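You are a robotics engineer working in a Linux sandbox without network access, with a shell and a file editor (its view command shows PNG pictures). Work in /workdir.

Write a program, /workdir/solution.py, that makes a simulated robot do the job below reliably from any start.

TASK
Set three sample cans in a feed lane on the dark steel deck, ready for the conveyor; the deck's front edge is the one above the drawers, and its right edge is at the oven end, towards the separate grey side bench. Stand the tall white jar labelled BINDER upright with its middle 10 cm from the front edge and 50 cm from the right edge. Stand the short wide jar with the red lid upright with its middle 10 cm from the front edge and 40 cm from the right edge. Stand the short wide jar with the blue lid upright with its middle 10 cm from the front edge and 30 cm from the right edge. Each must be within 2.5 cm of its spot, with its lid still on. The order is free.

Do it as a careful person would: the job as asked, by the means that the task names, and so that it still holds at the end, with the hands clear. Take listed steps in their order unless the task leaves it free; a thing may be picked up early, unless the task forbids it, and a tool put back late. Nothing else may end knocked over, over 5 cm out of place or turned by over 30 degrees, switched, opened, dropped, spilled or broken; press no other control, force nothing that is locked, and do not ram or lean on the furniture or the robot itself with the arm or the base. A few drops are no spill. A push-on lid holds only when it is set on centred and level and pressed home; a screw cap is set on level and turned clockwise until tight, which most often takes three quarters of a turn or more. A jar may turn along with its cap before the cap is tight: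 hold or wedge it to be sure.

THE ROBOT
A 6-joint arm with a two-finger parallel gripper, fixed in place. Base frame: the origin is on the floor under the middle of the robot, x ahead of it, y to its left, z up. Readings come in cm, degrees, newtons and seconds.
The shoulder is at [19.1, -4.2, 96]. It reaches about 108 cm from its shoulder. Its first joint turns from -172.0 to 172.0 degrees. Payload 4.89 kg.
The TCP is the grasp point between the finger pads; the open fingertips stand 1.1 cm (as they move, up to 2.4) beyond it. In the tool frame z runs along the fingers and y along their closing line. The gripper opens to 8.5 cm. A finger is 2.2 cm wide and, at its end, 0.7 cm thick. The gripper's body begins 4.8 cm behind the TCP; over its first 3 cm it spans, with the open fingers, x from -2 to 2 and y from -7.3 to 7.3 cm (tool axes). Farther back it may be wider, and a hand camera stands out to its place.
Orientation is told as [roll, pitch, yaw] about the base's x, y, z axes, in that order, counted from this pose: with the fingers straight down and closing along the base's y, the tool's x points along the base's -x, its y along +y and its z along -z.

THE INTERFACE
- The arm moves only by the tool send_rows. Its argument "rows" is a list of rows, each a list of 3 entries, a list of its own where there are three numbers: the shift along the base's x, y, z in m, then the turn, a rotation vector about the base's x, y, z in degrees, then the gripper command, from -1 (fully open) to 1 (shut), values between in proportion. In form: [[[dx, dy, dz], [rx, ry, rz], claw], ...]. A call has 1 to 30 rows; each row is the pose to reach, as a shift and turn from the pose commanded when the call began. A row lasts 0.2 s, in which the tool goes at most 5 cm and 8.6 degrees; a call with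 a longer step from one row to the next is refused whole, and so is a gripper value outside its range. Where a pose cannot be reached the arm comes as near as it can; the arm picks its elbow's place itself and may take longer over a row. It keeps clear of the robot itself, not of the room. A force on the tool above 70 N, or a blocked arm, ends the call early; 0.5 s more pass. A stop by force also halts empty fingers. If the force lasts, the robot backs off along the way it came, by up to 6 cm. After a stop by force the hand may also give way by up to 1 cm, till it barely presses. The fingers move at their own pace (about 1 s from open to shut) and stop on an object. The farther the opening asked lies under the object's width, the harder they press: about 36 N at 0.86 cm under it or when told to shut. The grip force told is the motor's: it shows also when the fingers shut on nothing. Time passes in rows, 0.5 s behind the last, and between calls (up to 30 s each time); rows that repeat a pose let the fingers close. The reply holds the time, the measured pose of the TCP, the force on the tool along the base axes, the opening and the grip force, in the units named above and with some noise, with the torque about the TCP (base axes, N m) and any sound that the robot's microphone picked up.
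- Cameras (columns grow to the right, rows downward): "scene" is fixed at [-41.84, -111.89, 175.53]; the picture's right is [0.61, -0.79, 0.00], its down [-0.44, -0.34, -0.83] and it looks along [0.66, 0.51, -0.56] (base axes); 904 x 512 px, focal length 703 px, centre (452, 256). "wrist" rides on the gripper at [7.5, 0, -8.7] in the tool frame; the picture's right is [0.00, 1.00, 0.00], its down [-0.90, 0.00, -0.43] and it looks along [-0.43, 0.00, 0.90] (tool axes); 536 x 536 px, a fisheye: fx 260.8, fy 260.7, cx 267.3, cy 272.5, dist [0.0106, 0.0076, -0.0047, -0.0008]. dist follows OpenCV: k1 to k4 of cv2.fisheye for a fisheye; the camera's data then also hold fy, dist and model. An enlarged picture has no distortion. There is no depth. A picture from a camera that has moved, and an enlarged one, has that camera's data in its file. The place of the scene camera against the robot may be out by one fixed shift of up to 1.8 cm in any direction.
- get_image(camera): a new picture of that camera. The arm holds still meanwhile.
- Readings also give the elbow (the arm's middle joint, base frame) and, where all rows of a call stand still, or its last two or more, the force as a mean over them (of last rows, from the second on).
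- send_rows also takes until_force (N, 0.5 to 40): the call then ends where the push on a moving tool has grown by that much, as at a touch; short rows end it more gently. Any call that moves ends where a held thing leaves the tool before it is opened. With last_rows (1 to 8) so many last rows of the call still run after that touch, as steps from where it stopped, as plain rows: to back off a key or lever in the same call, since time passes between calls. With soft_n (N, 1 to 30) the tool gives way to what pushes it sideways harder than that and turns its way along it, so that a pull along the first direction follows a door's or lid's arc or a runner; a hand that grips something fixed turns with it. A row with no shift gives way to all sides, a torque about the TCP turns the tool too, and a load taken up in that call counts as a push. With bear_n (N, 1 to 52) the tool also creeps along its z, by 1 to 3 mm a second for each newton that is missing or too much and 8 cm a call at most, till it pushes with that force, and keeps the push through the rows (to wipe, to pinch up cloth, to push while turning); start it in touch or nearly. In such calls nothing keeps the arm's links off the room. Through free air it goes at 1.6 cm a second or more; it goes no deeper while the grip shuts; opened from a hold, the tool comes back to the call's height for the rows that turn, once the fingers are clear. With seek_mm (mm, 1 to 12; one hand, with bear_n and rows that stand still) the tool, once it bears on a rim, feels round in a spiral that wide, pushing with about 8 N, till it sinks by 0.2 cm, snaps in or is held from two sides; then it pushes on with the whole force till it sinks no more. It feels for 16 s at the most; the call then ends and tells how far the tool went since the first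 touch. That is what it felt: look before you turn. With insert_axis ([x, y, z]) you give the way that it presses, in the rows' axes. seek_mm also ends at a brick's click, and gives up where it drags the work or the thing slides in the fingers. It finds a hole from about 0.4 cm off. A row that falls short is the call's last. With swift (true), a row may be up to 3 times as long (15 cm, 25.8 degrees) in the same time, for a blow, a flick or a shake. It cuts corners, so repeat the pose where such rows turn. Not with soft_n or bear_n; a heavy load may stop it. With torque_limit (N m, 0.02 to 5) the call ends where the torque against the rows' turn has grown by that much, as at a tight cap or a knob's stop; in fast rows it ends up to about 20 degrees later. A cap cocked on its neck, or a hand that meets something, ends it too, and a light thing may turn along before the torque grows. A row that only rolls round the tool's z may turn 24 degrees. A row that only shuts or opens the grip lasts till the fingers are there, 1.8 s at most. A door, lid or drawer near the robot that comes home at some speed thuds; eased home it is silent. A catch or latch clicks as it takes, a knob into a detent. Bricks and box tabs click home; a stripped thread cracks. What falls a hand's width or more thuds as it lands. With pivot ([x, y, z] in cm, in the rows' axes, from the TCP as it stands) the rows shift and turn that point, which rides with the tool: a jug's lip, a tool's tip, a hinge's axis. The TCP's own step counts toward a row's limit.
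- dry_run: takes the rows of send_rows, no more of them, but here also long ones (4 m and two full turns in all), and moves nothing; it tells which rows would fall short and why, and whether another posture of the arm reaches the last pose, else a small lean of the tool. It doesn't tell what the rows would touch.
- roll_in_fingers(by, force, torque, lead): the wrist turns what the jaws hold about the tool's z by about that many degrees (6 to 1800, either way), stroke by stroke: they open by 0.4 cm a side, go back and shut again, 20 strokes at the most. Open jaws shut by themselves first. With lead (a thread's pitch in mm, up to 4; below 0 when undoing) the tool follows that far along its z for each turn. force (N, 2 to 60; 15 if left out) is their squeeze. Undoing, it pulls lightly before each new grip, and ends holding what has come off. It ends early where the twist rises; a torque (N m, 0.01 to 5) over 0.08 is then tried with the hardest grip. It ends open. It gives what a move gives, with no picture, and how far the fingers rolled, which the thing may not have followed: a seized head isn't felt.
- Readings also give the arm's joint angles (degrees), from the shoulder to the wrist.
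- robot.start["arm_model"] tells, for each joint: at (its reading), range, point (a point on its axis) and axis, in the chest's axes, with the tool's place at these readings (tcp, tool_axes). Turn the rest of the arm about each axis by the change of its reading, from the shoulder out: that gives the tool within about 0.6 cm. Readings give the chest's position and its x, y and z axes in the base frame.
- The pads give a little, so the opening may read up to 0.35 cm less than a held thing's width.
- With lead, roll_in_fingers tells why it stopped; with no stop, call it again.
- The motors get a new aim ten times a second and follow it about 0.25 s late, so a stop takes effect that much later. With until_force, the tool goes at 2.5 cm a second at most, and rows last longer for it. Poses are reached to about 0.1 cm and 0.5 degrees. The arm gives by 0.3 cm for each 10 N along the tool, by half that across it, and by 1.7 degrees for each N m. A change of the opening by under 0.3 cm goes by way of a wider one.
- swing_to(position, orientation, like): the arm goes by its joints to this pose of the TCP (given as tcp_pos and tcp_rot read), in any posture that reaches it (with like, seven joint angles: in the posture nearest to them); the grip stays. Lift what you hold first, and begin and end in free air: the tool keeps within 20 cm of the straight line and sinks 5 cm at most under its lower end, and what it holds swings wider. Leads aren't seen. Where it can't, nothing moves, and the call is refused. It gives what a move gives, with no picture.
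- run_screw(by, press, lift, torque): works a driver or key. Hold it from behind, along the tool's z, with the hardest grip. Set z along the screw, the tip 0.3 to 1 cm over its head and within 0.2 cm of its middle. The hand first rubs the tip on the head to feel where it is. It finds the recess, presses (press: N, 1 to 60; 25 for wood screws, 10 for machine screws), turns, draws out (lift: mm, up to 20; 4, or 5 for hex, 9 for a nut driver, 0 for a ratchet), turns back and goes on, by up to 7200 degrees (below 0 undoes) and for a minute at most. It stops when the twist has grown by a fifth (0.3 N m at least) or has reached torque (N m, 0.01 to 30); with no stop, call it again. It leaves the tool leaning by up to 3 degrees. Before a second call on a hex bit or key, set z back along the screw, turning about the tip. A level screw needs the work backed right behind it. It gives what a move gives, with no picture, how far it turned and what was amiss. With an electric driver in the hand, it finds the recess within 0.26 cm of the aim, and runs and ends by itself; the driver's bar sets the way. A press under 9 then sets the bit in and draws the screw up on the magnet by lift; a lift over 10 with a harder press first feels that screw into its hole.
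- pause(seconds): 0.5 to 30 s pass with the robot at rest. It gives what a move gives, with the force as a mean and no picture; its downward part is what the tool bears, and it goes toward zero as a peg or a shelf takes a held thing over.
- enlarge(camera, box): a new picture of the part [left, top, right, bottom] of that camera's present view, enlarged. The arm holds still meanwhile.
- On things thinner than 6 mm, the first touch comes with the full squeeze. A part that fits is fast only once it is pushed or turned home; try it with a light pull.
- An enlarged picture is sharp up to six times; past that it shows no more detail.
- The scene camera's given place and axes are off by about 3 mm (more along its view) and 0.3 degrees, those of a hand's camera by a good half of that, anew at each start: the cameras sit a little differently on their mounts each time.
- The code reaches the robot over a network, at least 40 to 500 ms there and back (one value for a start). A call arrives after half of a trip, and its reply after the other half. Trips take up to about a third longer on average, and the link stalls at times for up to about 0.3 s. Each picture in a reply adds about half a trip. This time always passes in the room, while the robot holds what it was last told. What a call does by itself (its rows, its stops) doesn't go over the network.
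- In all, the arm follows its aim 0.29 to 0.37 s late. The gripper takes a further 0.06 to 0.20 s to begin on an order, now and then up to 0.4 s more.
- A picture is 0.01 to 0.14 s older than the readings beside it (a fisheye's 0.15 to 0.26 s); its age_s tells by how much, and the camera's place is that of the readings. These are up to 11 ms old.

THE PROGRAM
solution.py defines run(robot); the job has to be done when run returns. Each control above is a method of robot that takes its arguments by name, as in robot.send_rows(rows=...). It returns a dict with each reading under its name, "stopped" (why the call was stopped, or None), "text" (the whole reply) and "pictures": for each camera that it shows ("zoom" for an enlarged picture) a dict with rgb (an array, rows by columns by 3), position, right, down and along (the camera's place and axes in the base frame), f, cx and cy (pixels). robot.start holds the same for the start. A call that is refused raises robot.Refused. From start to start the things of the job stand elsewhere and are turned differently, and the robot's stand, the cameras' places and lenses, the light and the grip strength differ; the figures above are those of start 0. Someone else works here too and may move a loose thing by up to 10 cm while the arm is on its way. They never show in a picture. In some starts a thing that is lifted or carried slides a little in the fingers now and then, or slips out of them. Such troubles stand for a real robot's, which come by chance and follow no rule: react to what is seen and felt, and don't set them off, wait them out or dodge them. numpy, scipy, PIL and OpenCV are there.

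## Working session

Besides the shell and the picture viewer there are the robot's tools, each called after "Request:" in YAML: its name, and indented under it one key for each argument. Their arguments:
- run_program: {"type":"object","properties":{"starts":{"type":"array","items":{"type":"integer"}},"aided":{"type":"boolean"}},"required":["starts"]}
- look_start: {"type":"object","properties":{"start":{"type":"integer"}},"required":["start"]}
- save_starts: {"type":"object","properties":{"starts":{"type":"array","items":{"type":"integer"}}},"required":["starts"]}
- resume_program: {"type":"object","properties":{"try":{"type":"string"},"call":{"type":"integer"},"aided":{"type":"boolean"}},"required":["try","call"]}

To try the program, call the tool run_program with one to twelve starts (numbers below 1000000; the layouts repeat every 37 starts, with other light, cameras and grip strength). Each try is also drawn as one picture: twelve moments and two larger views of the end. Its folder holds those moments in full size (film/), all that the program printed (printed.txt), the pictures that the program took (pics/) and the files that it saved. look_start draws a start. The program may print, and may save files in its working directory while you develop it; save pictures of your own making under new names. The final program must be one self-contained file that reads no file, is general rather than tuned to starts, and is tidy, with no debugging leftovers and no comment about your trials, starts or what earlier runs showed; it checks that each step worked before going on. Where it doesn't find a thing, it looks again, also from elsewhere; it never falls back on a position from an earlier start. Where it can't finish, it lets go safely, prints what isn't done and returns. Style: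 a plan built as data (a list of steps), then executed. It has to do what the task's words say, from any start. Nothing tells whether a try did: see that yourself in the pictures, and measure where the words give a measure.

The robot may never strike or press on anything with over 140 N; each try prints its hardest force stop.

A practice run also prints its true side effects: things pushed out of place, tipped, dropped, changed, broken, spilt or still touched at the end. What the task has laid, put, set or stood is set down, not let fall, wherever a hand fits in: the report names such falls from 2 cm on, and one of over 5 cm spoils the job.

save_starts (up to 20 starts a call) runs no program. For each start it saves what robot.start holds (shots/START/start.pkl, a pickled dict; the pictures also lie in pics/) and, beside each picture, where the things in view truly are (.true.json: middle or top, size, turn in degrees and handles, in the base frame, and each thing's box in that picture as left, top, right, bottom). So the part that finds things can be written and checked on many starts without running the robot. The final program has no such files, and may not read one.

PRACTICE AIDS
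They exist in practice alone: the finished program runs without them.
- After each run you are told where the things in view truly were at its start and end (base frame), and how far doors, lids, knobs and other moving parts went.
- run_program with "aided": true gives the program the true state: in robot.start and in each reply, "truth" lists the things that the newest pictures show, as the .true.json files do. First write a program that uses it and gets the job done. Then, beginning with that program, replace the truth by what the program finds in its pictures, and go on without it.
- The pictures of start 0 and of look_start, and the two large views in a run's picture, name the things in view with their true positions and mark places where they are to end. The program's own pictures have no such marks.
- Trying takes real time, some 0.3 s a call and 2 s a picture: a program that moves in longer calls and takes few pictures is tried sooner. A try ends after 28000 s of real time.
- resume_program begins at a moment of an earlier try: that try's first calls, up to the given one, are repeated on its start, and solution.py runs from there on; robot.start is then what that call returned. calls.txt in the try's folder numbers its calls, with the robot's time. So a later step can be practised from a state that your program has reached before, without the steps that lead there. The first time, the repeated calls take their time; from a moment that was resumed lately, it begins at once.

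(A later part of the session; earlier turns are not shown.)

Request:
run_program:
  starts: [55,52,61,68,73,51,40,67]
  aided: true

```text
start 55: the program ran to its end; ended at 146 s after 65 calls; force stops 0; side effects: none; picture: runs/010_start55/film.png
truly, at the start (base frame, cm): binder jar middle [108.9, 10.5, 86.6], turned 167.0 degrees; front deck strip top [34.0, -30.0, 80.0], turned -90.0 degrees; iron ore jar middle [51.5, -27.0, 83.1], turned -90.0 degrees; limestone jar middle [51.5, -35.5, 83.1], turned -90.0 degrees; jar lid middle [51.5, -27.0, 85.9], turned -90.0 degrees; vial cap middle [50.1, -17.8, 86.5], turned -90.0 degrees; vial cap middle [50.1, -13.6, 86.5], turned -90.0 degrees; jar lid middle [51.5, -35.5, 85.9], turned -90.0 degrees; rejected sample vial middle [50.1, -17.8, 83.5], turned -90.0 degrees; bench scale tare button middle [61.9, -28.5, 81.9], slid to -0.0 (shut 0.0, open 0.2); vial cap middle [50.1, -9.4, 86.5], turned -90.0 degrees; dosed sample vial middle [50.1, -13.6, 83.5], turned -90.0 degrees; blank vial middle [54.3, -9.4, 83.5], turned -90.0 degrees; small vial rack middle [52.2, -11.5, 82.1], turned -90.0 degrees; vial cap middle [50.1, -5.2, 86.5], turned -90.0 degrees; bench scale middle [70.5, -23.0, 80.9], turned -90.0 degrees
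truly, at the end (base frame, cm): binder jar middle [30.9, -62.8, 86.6], turned 85.0 degrees; front deck strip top [34.0, -30.0, 80.0], turned -90.0 degrees; iron ore jar middle [30.8, -72.5, 83.1], turned -130.0 degrees; limestone jar middle [30.8, -82.4, 83.1], turned -125.0 degrees; jar cap middle [30.9, -62.8, 92.6], turned 85.0 degrees; jar lid middle [30.8, -72.5, 85.9], turned -130.0 degrees; jar lid middle [30.8, -82.4, 85.9], turned -125.0 degrees; sponge middle [53.0, -53.0, 81.6]; sample spoon middle [55.0, -44.5, 80.7], turned 0.0 degrees; oven door middle [63.6, -77.1, 114.4], turned to 0.0 degrees (shut 0.0, open 110.0)
truly, parts that move: bench scale tare button slides from 0 (shut) to 2 (open) mm: -0 at the start, -0 to -0 on the way, -0 at the end; oven door turns from 0 (shut) to 110 (open) degrees: 0 at the start, 0 to 0 on the way, 0 at the end; oven temperature dial turns from 0 (shut) to 270 (open) degrees: 0 at the start, 0 to 0 on the way, 0 at the end; oven switch turns from 0 (shut) to 60 (open) degrees: 0 at the start, 0 to 0 on the way, 0 at the end; cup drawer slides from 0 (shut) to 400 (open) mm: 0 at the start, 0 to 0 on the way, 0 at the end; flux cupboard door turns from 0 (shut) to 110 (open) degrees: 0 at the start, 0 to 0 on the way, 0 at the end; emergency stop button slides from 0 (shut) to 8 (open) mm: 0 at the start, 0 to 0 on the way, 0 at the end; grams dial turns from 0 (shut) to 100 (open) degrees: 0 at the start, 0 to 0 on the way, 0 at the end
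deck [  20.91 -112.53] yaw 0.15
The jar with the blue lid stands on its spot.
The jar with the red lid stands on its spot.
The BINDER jar stands on its spot.

start 52: the program ran to its end; ended at 138 s after 65 calls; force stops 0; side effects: none; picture: runs/010_start52/film.png
truly, at the start (base frame, cm): binder jar middle [106.6, 6.3, 86.6], turned 29.0 degrees; front deck strip top [39.0, -25.0, 80.0], turned -90.0 degrees; iron ore jar middle [56.5, -21.3, 83.1], turned -90.0 degrees; limestone jar middle [56.5, -29.8, 83.1], turned -90.0 degrees; jar lid middle [56.5, -29.8, 85.9], turned -90.0 degrees; jar lid middle [56.5, -21.3, 85.9], turned -90.0 degrees; vial cap middle [55.1, -12.1, 86.5], turned -90.0 degrees; sample spoon middle [60.0, -38.8, 80.7], turned 0.0 degrees; rejected sample vial middle [55.1, -12.1, 83.5], turned -90.0 degrees; bench scale tare button middle [66.9, -22.8, 81.9], slid to -0.0 (shut 0.0, open 0.2); vial cap middle [55.1, -7.9, 86.5], turned -90.0 degrees; porcelain crucible middle [69.0, -32.3, 82.0], turned -90.0 degrees; sponge middle [58.0, -47.3, 81.6]; dosed sample vial middle [55.1, -7.9, 83.5], turned -90.0 degrees; vial cap middle [55.1, -3.7, 86.5], turned -90.0 degrees; small vial rack middle [57.2, -5.8, 82.1], turned -90.0 degrees
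truly, at the end (base frame, cm): binder jar middle [35.6, -57.0, 86.6], turned -27.0 degrees; front deck strip top [39.0, -25.0, 80.0], turned -90.0 degrees; iron ore jar middle [36.1, -67.5, 83.1], turned -134.0 degrees; limestone jar middle [36.0, -77.5, 83.1], turned -128.0 degrees; jar cap middle [35.6, -57.0, 92.6], turned -27.0 degrees; jar lid middle [36.1, -67.5, 85.9], turned -134.0 degrees; jar lid middle [36.0, -77.5, 85.9], turned -128.0 degrees; sponge middle [58.0, -47.3, 81.6]; sample spoon middle [60.0, -38.8, 80.7], turned 0.0 degrees; oven door middle [68.6, -72.1, 114.4], turned to 0.0 degrees (shut 0.0, open 110.0)
truly, parts that move: bench scale tare button slides from 0 (shut) to 2 (open) mm: -0 at the start, -0 to -0 on the way, -0 at the end; oven door turns from 0 (shut) to 110 (open) degrees: 0 at the start, 0 to 0 on the way, 0 at the end; oven temperature dial turns from 0 (shut) to 270 (open) degrees: 0 at the start, 0 to 0 on the way, 0 at the end; oven switch turns from 0 (shut) to 60 (open) degrees: 0 at the start, 0 to 0 on the way, 0 at the end; cup drawer slides from 0 (shut) to 400 (open) mm: 0 at the start, 0 to 0 on the way, 0 at the end; flux cupboard door turns from 0 (shut) to 110 (open) degrees: 0 at the start, 0 to 0 on the way, 0 at the end; emergency stop button slides from 0 (shut) to 8 (open) mm: 0 at the start, 0 to 0 on the way, 0 at the end; front mixer button slides from 0 (shut) to 4 (open) mm: -0 at the start, -0 to -0 on the way, -0 at the end
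deck [  26.02 -107.55] yaw 0.09
The jar with the blue lid stands on its spot.
The jar with the red lid stands on its spot.
The BINDER jar stands on its spot.

start 61: the program ran to its end; ended at 137 s after 65 calls; force stops 0; side effects: none; picture: runs/010_start61/film.png
truly, at the start (base frame, cm): binder jar middle [104.5, -9.7, 86.6], turned 104.0 degrees; front deck strip top [34.0, -35.0, 80.0], turned -90.0 degrees; iron ore jar middle [51.5, -38.5, 83.1], turned -90.0 degrees; limestone jar middle [51.5, -47.0, 83.1], turned -90.0 degrees; vial cap middle [50.1, -25.1, 86.5], turned -90.0 degrees; vial cap middle [50.1, -29.3, 86.5], turned -90.0 degrees; vial cap middle [50.1, -20.9, 86.5], turned -90.0 degrees; vial cap middle [50.1, -16.7, 86.5], turned -90.0 degrees; dosed sample vial middle [50.1, -25.1, 83.5], turned -90.0 degrees; rejected sample vial middle [50.1, -29.3, 83.5], turned -90.0 degrees; jar lid middle [51.5, -38.5, 85.9], turned -90.0 degrees; sample vial middle [50.1, -20.9, 83.5], turned -90.0 degrees; sample vial middle [50.1, -16.7, 83.5], turned -90.0 degrees; small vial rack middle [52.2, -23.0, 82.1], turned -90.0 degrees; blank vial middle [54.3, -20.9, 83.5], turned -90.0 degrees; blank vial middle [54.3, -16.7, 83.5], turned -90.0 degrees
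truly, at the end (base frame, cm): binder jar middle [30.7, -67.5, 86.6], turned 10.0 degrees; front deck strip top [34.0, -35.0, 80.0], turned -90.0 degrees; iron ore jar middle [31.0, -77.9, 83.1], turned -122.0 degrees; limestone jar middle [30.8, -87.9, 83.1], turned -118.0 degrees; jar cap middle [30.7, -67.5, 92.6], turned 10.0 degrees; jar lid middle [31.0, -77.9, 85.9], turned -122.0 degrees; jar lid middle [30.8, -87.9, 85.9], turned -118.0 degrees; sponge middle [53.0, -64.5, 81.6]; sample spoon middle [55.0, -56.0, 80.7], turned 0.0 degrees; oven door middle [63.6, -82.1, 114.4], turned to 0.0 degrees (shut 0.0, open 110.0)
truly, parts that move: oven door turns from 0 (shut) to 110 (open) degrees: 0 at the start, 0 to 0 on the way, 0 at the end; oven temperature dial turns from 0 (shut) to 270 (open) degrees: 0 at the start, 0 to 0 on the way, 0 at the end; oven switch turns from 0 (shut) to 60 (open) degrees: 0 at the start, 0 to 0 on the way, 0 at the end; bench scale tare button slides from 0 (shut) to 2 (open) mm: -0 at the start, -0 to -0 on the way, -0 at the end; flux cupboard door turns from 0 (shut) to 110 (open) degrees: 0 at the start, 0 to 0 on the way, 0 at the end; cup drawer slides from 0 (shut) to 400 (open) mm: 0 at the start, 0 to 0 on the way, 0 at the end; emergency stop button slides from 0 (shut) to 8 (open) mm: 0 at the start, 0 to 0 on the way, 0 at the end; grams dial turns from 0 (shut) to 100 (open) degrees: 0 at the start, 0 to 0 on the way, 0 at the end
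deck [  20.82 -117.55] yaw -0.01
The jar with the blue lid stands on its spot.
The jar with the red lid stands on its spot.
The BINDER jar stands on its spot.

start 68: the program ran to its end; ended at 135 s after 65 calls; force stops 0; side effects: none; picture: runs/010_start68/film.png
truly, at the start (base frame, cm): binder jar middle [104.8, 11.3, 86.6], turned -157.0 degrees; front deck strip top [34.0, -30.0, 80.0], turned -90.0 degrees; iron ore jar middle [51.5, -26.4, 83.1], turned -90.0 degrees; limestone jar middle [51.5, -34.9, 83.1], turned -90.0 degrees; jar lid middle [51.5, -26.4, 85.9], turned -90.0 degrees; jar lid middle [51.5, -34.9, 85.9], turned -90.0 degrees; vial cap middle [50.1, -17.2, 86.5], turned -90.0 degrees; vial cap middle [50.1, -13.0, 86.5], turned -90.0 degrees; rejected sample vial middle [50.1, -17.2, 83.5], turned -90.0 degrees; vial cap middle [50.1, -8.8, 86.5], turned -90.0 degrees; sample vial middle [50.1, -8.8, 83.5], turned -90.0 degrees; small vial rack middle [52.2, -10.9, 82.1], turned -90.0 degrees; vial cap middle [50.1, -4.6, 86.5], turned -90.0 degrees; blank vial middle [54.3, -8.8, 83.5], turned -90.0 degrees; bench scale tare button middle [61.9, -27.9, 81.9], slid to -0.0 (shut 0.0, open 0.2); sample vial middle [50.1, -4.6, 83.5], turned -90.0 degrees
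truly, at the end (base frame, cm): binder jar middle [31.0, -62.8, 86.6], turned 124.0 degrees; front deck strip top [34.0, -30.0, 80.0], turned -90.0 degrees; iron ore jar middle [30.9, -72.6, 83.1], turned -131.0 degrees; limestone jar middle [31.1, -82.6, 83.1], turned -125.0 degrees; jar cap middle [31.0, -62.8, 92.6], turned 124.0 degrees; jar lid middle [30.9, -72.6, 85.9], turned -131.0 degrees; jar lid middle [31.1, -82.6, 85.9], turned -125.0 degrees; sponge middle [53.0, -52.4, 81.6]; sample spoon middle [55.0, -43.9, 80.7], turned 0.0 degrees; oven door middle [63.6, -77.1, 114.4], turned to 0.0 degrees (shut 0.0, open 110.0)
truly, parts that move: bench scale tare button slides from 0 (shut) to 2 (open) mm: -0 at the start, -0 to -0 on the way, -0 at the end; oven door turns from 0 (shut) to 110 (open) degrees: 0 at the start, 0 to 0 on the way, 0 at the end; oven temperature dial turns from 0 (shut) to 270 (open) degrees: 0 at the start, 0 to 0 on the way, 0 at the end; oven switch turns from 0 (shut) to 60 (open) degrees: 0 at the start, 0 to 0 on the way, 0 at the end; cup drawer slides from 0 (shut) to 400 (open) mm: 0 at the start, 0 to 0 on the way, 0 at the end; flux cupboard door turns from 0 (shut) to 110 (open) degrees: 0 at the start, 0 to 0 on the way, 0 at the end; emergency stop button slides from 0 (shut) to 8 (open) mm: 0 at the start, 0 to 0 on the way, 0 at the end; grams dial turns from 0 (shut) to 100 (open) degrees: 0 at the start, 0 to 0 on the way, 0 at the end
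deck [  21.09 -112.69] yaw 0.15
The jar with the blue lid stands on its spot.
The jar with the red lid stands on its spot.
The BINDER jar stands on its spot.

start 73: the program ran to its end; ended at 140 s after 65 calls; force stops 0; side effects: none; picture: runs/010_start73/film.png
truly, at the start (base frame, cm): binder jar middle [106.8, -2.3, 86.6], turned 35.0 degrees; front deck strip top [34.0, -25.0, 80.0], turned -90.0 degrees; iron ore jar middle [51.5, -20.5, 83.1], turned -90.0 degrees; limestone jar middle [51.5, -29.0, 83.1], turned -90.0 degrees; jar lid middle [51.5, -29.0, 85.9], turned -90.0 degrees; sponge middle [53.0, -46.5, 81.6]; jar lid middle [51.5, -20.5, 85.9], turned -90.0 degrees; sample spoon middle [55.0, -38.0, 80.7], turned 0.0 degrees; oven door middle [63.6, -72.1, 114.4], turned to 0.0 degrees (shut 0.0, open 110.0); vial cap middle [50.1, -11.3, 86.5], turned -90.0 degrees; porcelain crucible middle [64.0, -31.5, 82.0], turned -90.0 degrees; rejected sample vial middle [50.1, -11.3, 83.5], turned -90.0 degrees; vial cap middle [50.1, -7.1, 86.5], turned -90.0 degrees
truly, at the end (base frame, cm): binder jar middle [30.9, -57.4, 86.6], turned -51.0 degrees; front deck strip top [34.0, -25.0, 80.0], turned -90.0 degrees; iron ore jar middle [30.9, -67.4, 83.1], turned -135.0 degrees; limestone jar middle [30.9, -77.5, 83.1], turned -130.0 degrees; jar cap middle [30.9, -57.4, 92.6], turned -51.0 degrees; jar lid middle [30.9, -67.4, 85.9], turned -135.0 degrees; jar lid middle [30.9, -77.5, 85.9], turned -130.0 degrees; sponge middle [53.0, -46.5, 81.6]; oven door middle [63.6, -72.1, 114.4], turned to 0.0 degrees (shut 0.0, open 110.0); sample spoon middle [55.0, -38.0, 80.7], turned 0.0 degrees
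truly, parts that move: oven door turns from 0 (shut) to 110 (open) degrees: 0 at the start, 0 to 0 on the way, 0 at the end; bench scale tare button slides from 0 (shut) to 2 (open) mm: -0 at the start, -0 to -0 on the way, -0 at the end; oven switch turns from 0 (shut) to 60 (open) degrees: 0 at the start, 0 to 0 on the way, 0 at the end; oven temperature dial turns from 0 (shut) to 270 (open) degrees: 0 at the start, 0 to 0 on the way, 0 at the end; cup drawer slides from 0 (shut) to 400 (open) mm: 0 at the start, 0 to 0 on the way, 0 at the end; flux cupboard door turns from 0 (shut) to 110 (open) degrees: 0 at the start, 0 to 0 on the way, 0 at the end; emergency stop button slides from 0 (shut) to 8 (open) mm: 0 at the start, 0 to 0 on the way, 0 at the end; grams dial turns from 0 (shut) to 100 (open) degrees: 0 at the start, 0 to 0 on the way, 0 at the end
deck [  20.92 -107.54] yaw 0.10
The jar with the blue lid stands on its spot.
The jar with the red lid stands on its spot.
The BINDER jar stands on its spot.

start 51: the program ran to its end; ended at 142 s after 65 calls; force stops 0; side effects: none; picture: runs/010_start51/film.png
truly, at the start (base frame, cm): binder jar middle [99.2, -3.4, 86.6], turned 113.0 degrees; front deck strip top [34.0, -35.0, 80.0], turned -90.0 degrees; iron ore jar middle [51.5, -38.3, 83.1], turned -90.0 degrees; limestone jar middle [51.5, -46.8, 83.1], turned -90.0 degrees
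truly, at the end (base frame, cm): binder jar middle [30.8, -67.7, 86.6], turned 44.0 degrees; front deck strip top [34.0, -35.0, 80.0], turned -90.0 degrees; iron ore jar middle [30.8, -77.5, 83.1], turned -123.0 degrees; limestone jar middle [30.9, -87.4, 83.1], turned -118.0 degrees; jar cap middle [30.8, -67.7, 92.6], turned 44.0 degrees; jar lid middle [30.8, -77.5, 85.9], turned -123.0 degrees; jar lid middle [30.9, -87.4, 85.9], turned -118.0 degrees; sponge middle [53.0, -64.3, 81.6]; sample spoon middle [55.0, -55.8, 80.7], turned 0.0 degrees; oven door middle [63.6, -82.1, 114.4], turned to 0.0 degrees (shut 0.0, open 110.0)
truly, parts that move: oven door turns from 0 (shut) to 110 (open) degrees: 0 at the start, 0 to 0 on the way, 0 at the end; oven temperature dial turns from 0 (shut) to 270 (open) degrees: 0 at the start, 0 to 0 on the way, 0 at the end; oven switch turns from 0 (shut) to 60 (open) degrees: 0 at the start, 0 to 0 on the way, 0 at the end; bench scale tare button slides from 0 (shut) to 2 (open) mm: -0 at the start, -0 to -0 on the way, -0 at the end; flux cupboard door turns from 0 (shut) to 110 (open) degrees: 0 at the start, 0 to 0 on the way, 0 at the end; cup drawer slides from 0 (shut) to 400 (open) mm: 0 at the start, 0 to 0 on the way, 0 at the end; emergency stop button slides from 0 (shut) to 8 (open) mm: 0 at the start, 0 to 0 on the way, 0 at the end; front mixer button slides from 0 (shut) to 4 (open) mm: -0 at the start, -0 to -0 on the way, -0 at the end
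deck [  20.86 -117.66] yaw -0.03
The jar with the blue lid stands on its spot.
The jar with the red lid stands on its spot.
The BINDER jar stands on its spot.

start 40: the program ran to its end; ended at 144 s after 65 calls; force stops 0; side effects: none; picture: runs/010_start40/film.png
truly, at the start (base frame, cm): binder jar middle [108.0, 26.0, 86.6], turned -32.0 degrees; front deck strip top [34.0, -40.0, 80.0], turned -90.0 degrees; iron ore jar middle [51.5, -35.8, 83.1], turned -90.0 degrees; limestone jar middle [51.5, -44.3, 83.1], turned -90.0 degrees; vial cap middle [50.1, -22.4, 86.5], turned -90.0 degrees; vial cap middle [50.1, -26.6, 86.5], turned -90.0 degrees; vial cap middle [50.1, -18.2, 86.5], turned -90.0 degrees; vial cap middle [50.1, -14.0, 86.5], turned -90.0 degrees; dosed sample vial middle [50.1, -22.4, 83.5], turned -90.0 degrees; rejected sample vial middle [50.1, -26.6, 83.5], turned -90.0 degrees; jar lid middle [51.5, -35.8, 85.9], turned -90.0 degrees; sample vial middle [50.1, -18.2, 83.5], turned -90.0 degrees; small vial rack middle [52.2, -20.3, 82.1], turned -90.0 degrees; sample vial middle [50.1, -14.0, 83.5], turned -90.0 degrees; blank vial middle [54.3, -18.2, 83.5], turned -90.0 degrees; blank vial middle [54.3, -14.0, 83.5], turned -90.0 degrees
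truly, at the end (base frame, cm): binder jar middle [31.1, -73.3, 86.6], turned -114.0 degrees; front deck strip top [34.0, -40.0, 80.0], turned -90.0 degrees; iron ore jar middle [30.9, -83.0, 83.1], turned -124.0 degrees; limestone jar middle [30.9, -93.0, 83.1], turned -122.0 degrees; jar cap middle [31.1, -73.3, 92.6], turned -114.0 degrees; jar lid middle [30.9, -83.0, 85.9], turned -124.0 degrees; jar lid middle [30.9, -93.0, 85.9], turned -122.0 degrees; sponge middle [53.0, -61.8, 81.6]; oven door middle [63.6, -87.1, 114.4], turned to 0.0 degrees (shut 0.0, open 110.0); sample spoon middle [55.0, -53.3, 80.7], turned 0.0 degrees
truly, parts that move: oven door turns from 0 (shut) to 110 (open) degrees: 0 at the start, 0 to 0 on the way, 0 at the end; oven temperature dial turns from 0 (shut) to 270 (open) degrees: 0 at the start, 0 to 0 on the way, 0 at the end; oven switch turns from 0 (shut) to 60 (open) degrees: 0 at the start, 0 to 0 on the way, 0 at the end; bench scale tare button slides from 0 (shut) to 2 (open) mm: -0 at the start, -0 to -0 on the way, -0 at the end; cup drawer slides from 0 (shut) to 400 (open) mm: 0 at the start, 0 to 0 on the way, 0 at the end; flux cupboard door turns from 0 (shut) to 110 (open) degrees: 0 at the start, 0 to 0 on the way, 0 at the end; emergency stop button slides from 0 (shut) to 8 (open) mm: 0 at the start, 0 to 0 on the way, 0 at the end; grams dial turns from 0 (shut) to 100 (open) degrees: 0 at the start, 0 to 0 on the way, 0 at the end
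deck [  21.   -123.25] yaw 0.03
The jar with the blue lid stands on its spot.
The jar with the red lid stands on its spot.
The BINDER jar stands on its spot.

start 67: the program ran to its end; ended at 145 s after 65 calls; force stops 0; side effects: none; picture: runs/010_start67/film.png
truly, at the start (base frame, cm): binder jar middle [110.6, 14.0, 86.6], turned 46.0 degrees; front deck strip top [34.0, -40.0, 80.0], turned -90.0 degrees; iron ore jar middle [51.5, -37.0, 83.1], turned -90.0 degrees; limestone jar middle [51.5, -45.5, 83.1], turned -90.0 degrees; vial cap middle [50.1, -27.8, 86.5], turned -90.0 degrees; vial cap middle [50.1, -23.6, 86.5], turned -90.0 degrees; vial cap middle [50.1, -19.4, 86.5], turned -90.0 degrees; jar lid middle [51.5, -37.0, 85.9], turned -90.0 degrees; vial cap middle [50.1, -15.2, 86.5], turned -90.0 degrees; rejected sample vial middle [50.1, -27.8, 83.5], turned -90.0 degrees; dosed sample vial middle [50.1, -23.6, 83.5], turned -90.0 degrees; sample vial middle [50.1, -19.4, 83.5], turned -90.0 degrees; small vial rack middle [52.2, -21.5, 82.1], turned -90.0 degrees; sample vial middle [50.1, -15.2, 83.5], turned -90.0 degrees; blank vial middle [54.3, -19.4, 83.5], turned -90.0 degrees; jar lid middle [51.5, -45.5, 85.9], turned -90.0 degrees
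truly, at the end (base frame, cm): binder jar middle [31.1, -72.7, 86.6], turned -33.0 degrees; front deck strip top [34.0, -40.0, 80.0], turned -90.0 degrees; iron ore jar middle [31.0, -82.7, 83.1], turned -123.0 degrees; limestone jar middle [31.1, -92.9, 83.1], turned -120.0 degrees; jar cap middle [31.1, -72.7, 92.6], turned -33.0 degrees; jar lid middle [31.0, -82.7, 85.9], turned -123.0 degrees; jar lid middle [31.1, -92.9, 85.9], turned -120.0 degrees; sponge middle [53.0, -63.0, 81.6]; sample spoon middle [55.0, -54.5, 80.7], turned 0.0 degrees; oven door middle [63.6, -87.1, 114.4], turned to 0.0 degrees (shut 0.0, open 110.0)
truly, parts that move: oven door turns from 0 (shut) to 110 (open) degrees: 0 at the start, 0 to 0 on the way, 0 at the end; oven temperature dial turns from 0 (shut) to 270 (open) degrees: 0 at the start, 0 to 0 on the way, 0 at the end; oven switch turns from 0 (shut) to 60 (open) degrees: 0 at the start, 0 to 0 on the way, 0 at the end; bench scale tare button slides from 0 (shut) to 2 (open) mm: -0 at the start, -0 to -0 on the way, -0 at the end; cup drawer slides from 0 (shut) to 400 (open) mm: 0 at the start, 0 to 0 on the way, 0 at the end; flux cupboard door turns from 0 (shut) to 110 (open) degrees: 0 at the start, 0 to 0 on the way, 0 at the end; emergency stop button slides from 0 (shut) to 8 (open) mm: 0 at the start, 0 to 0 on the way, 0 at the end; front mixer button slides from 0 (shut) to 4 (open) mm: -0 at the start, -0 to -0 on the way, -0 at the end
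deck [  21.13 -122.71] yaw 0.12
The jar with the blue lid stands on its spot.
The jar with the red lid stands on its spot.
The BINDER jar stands on its spot.
```

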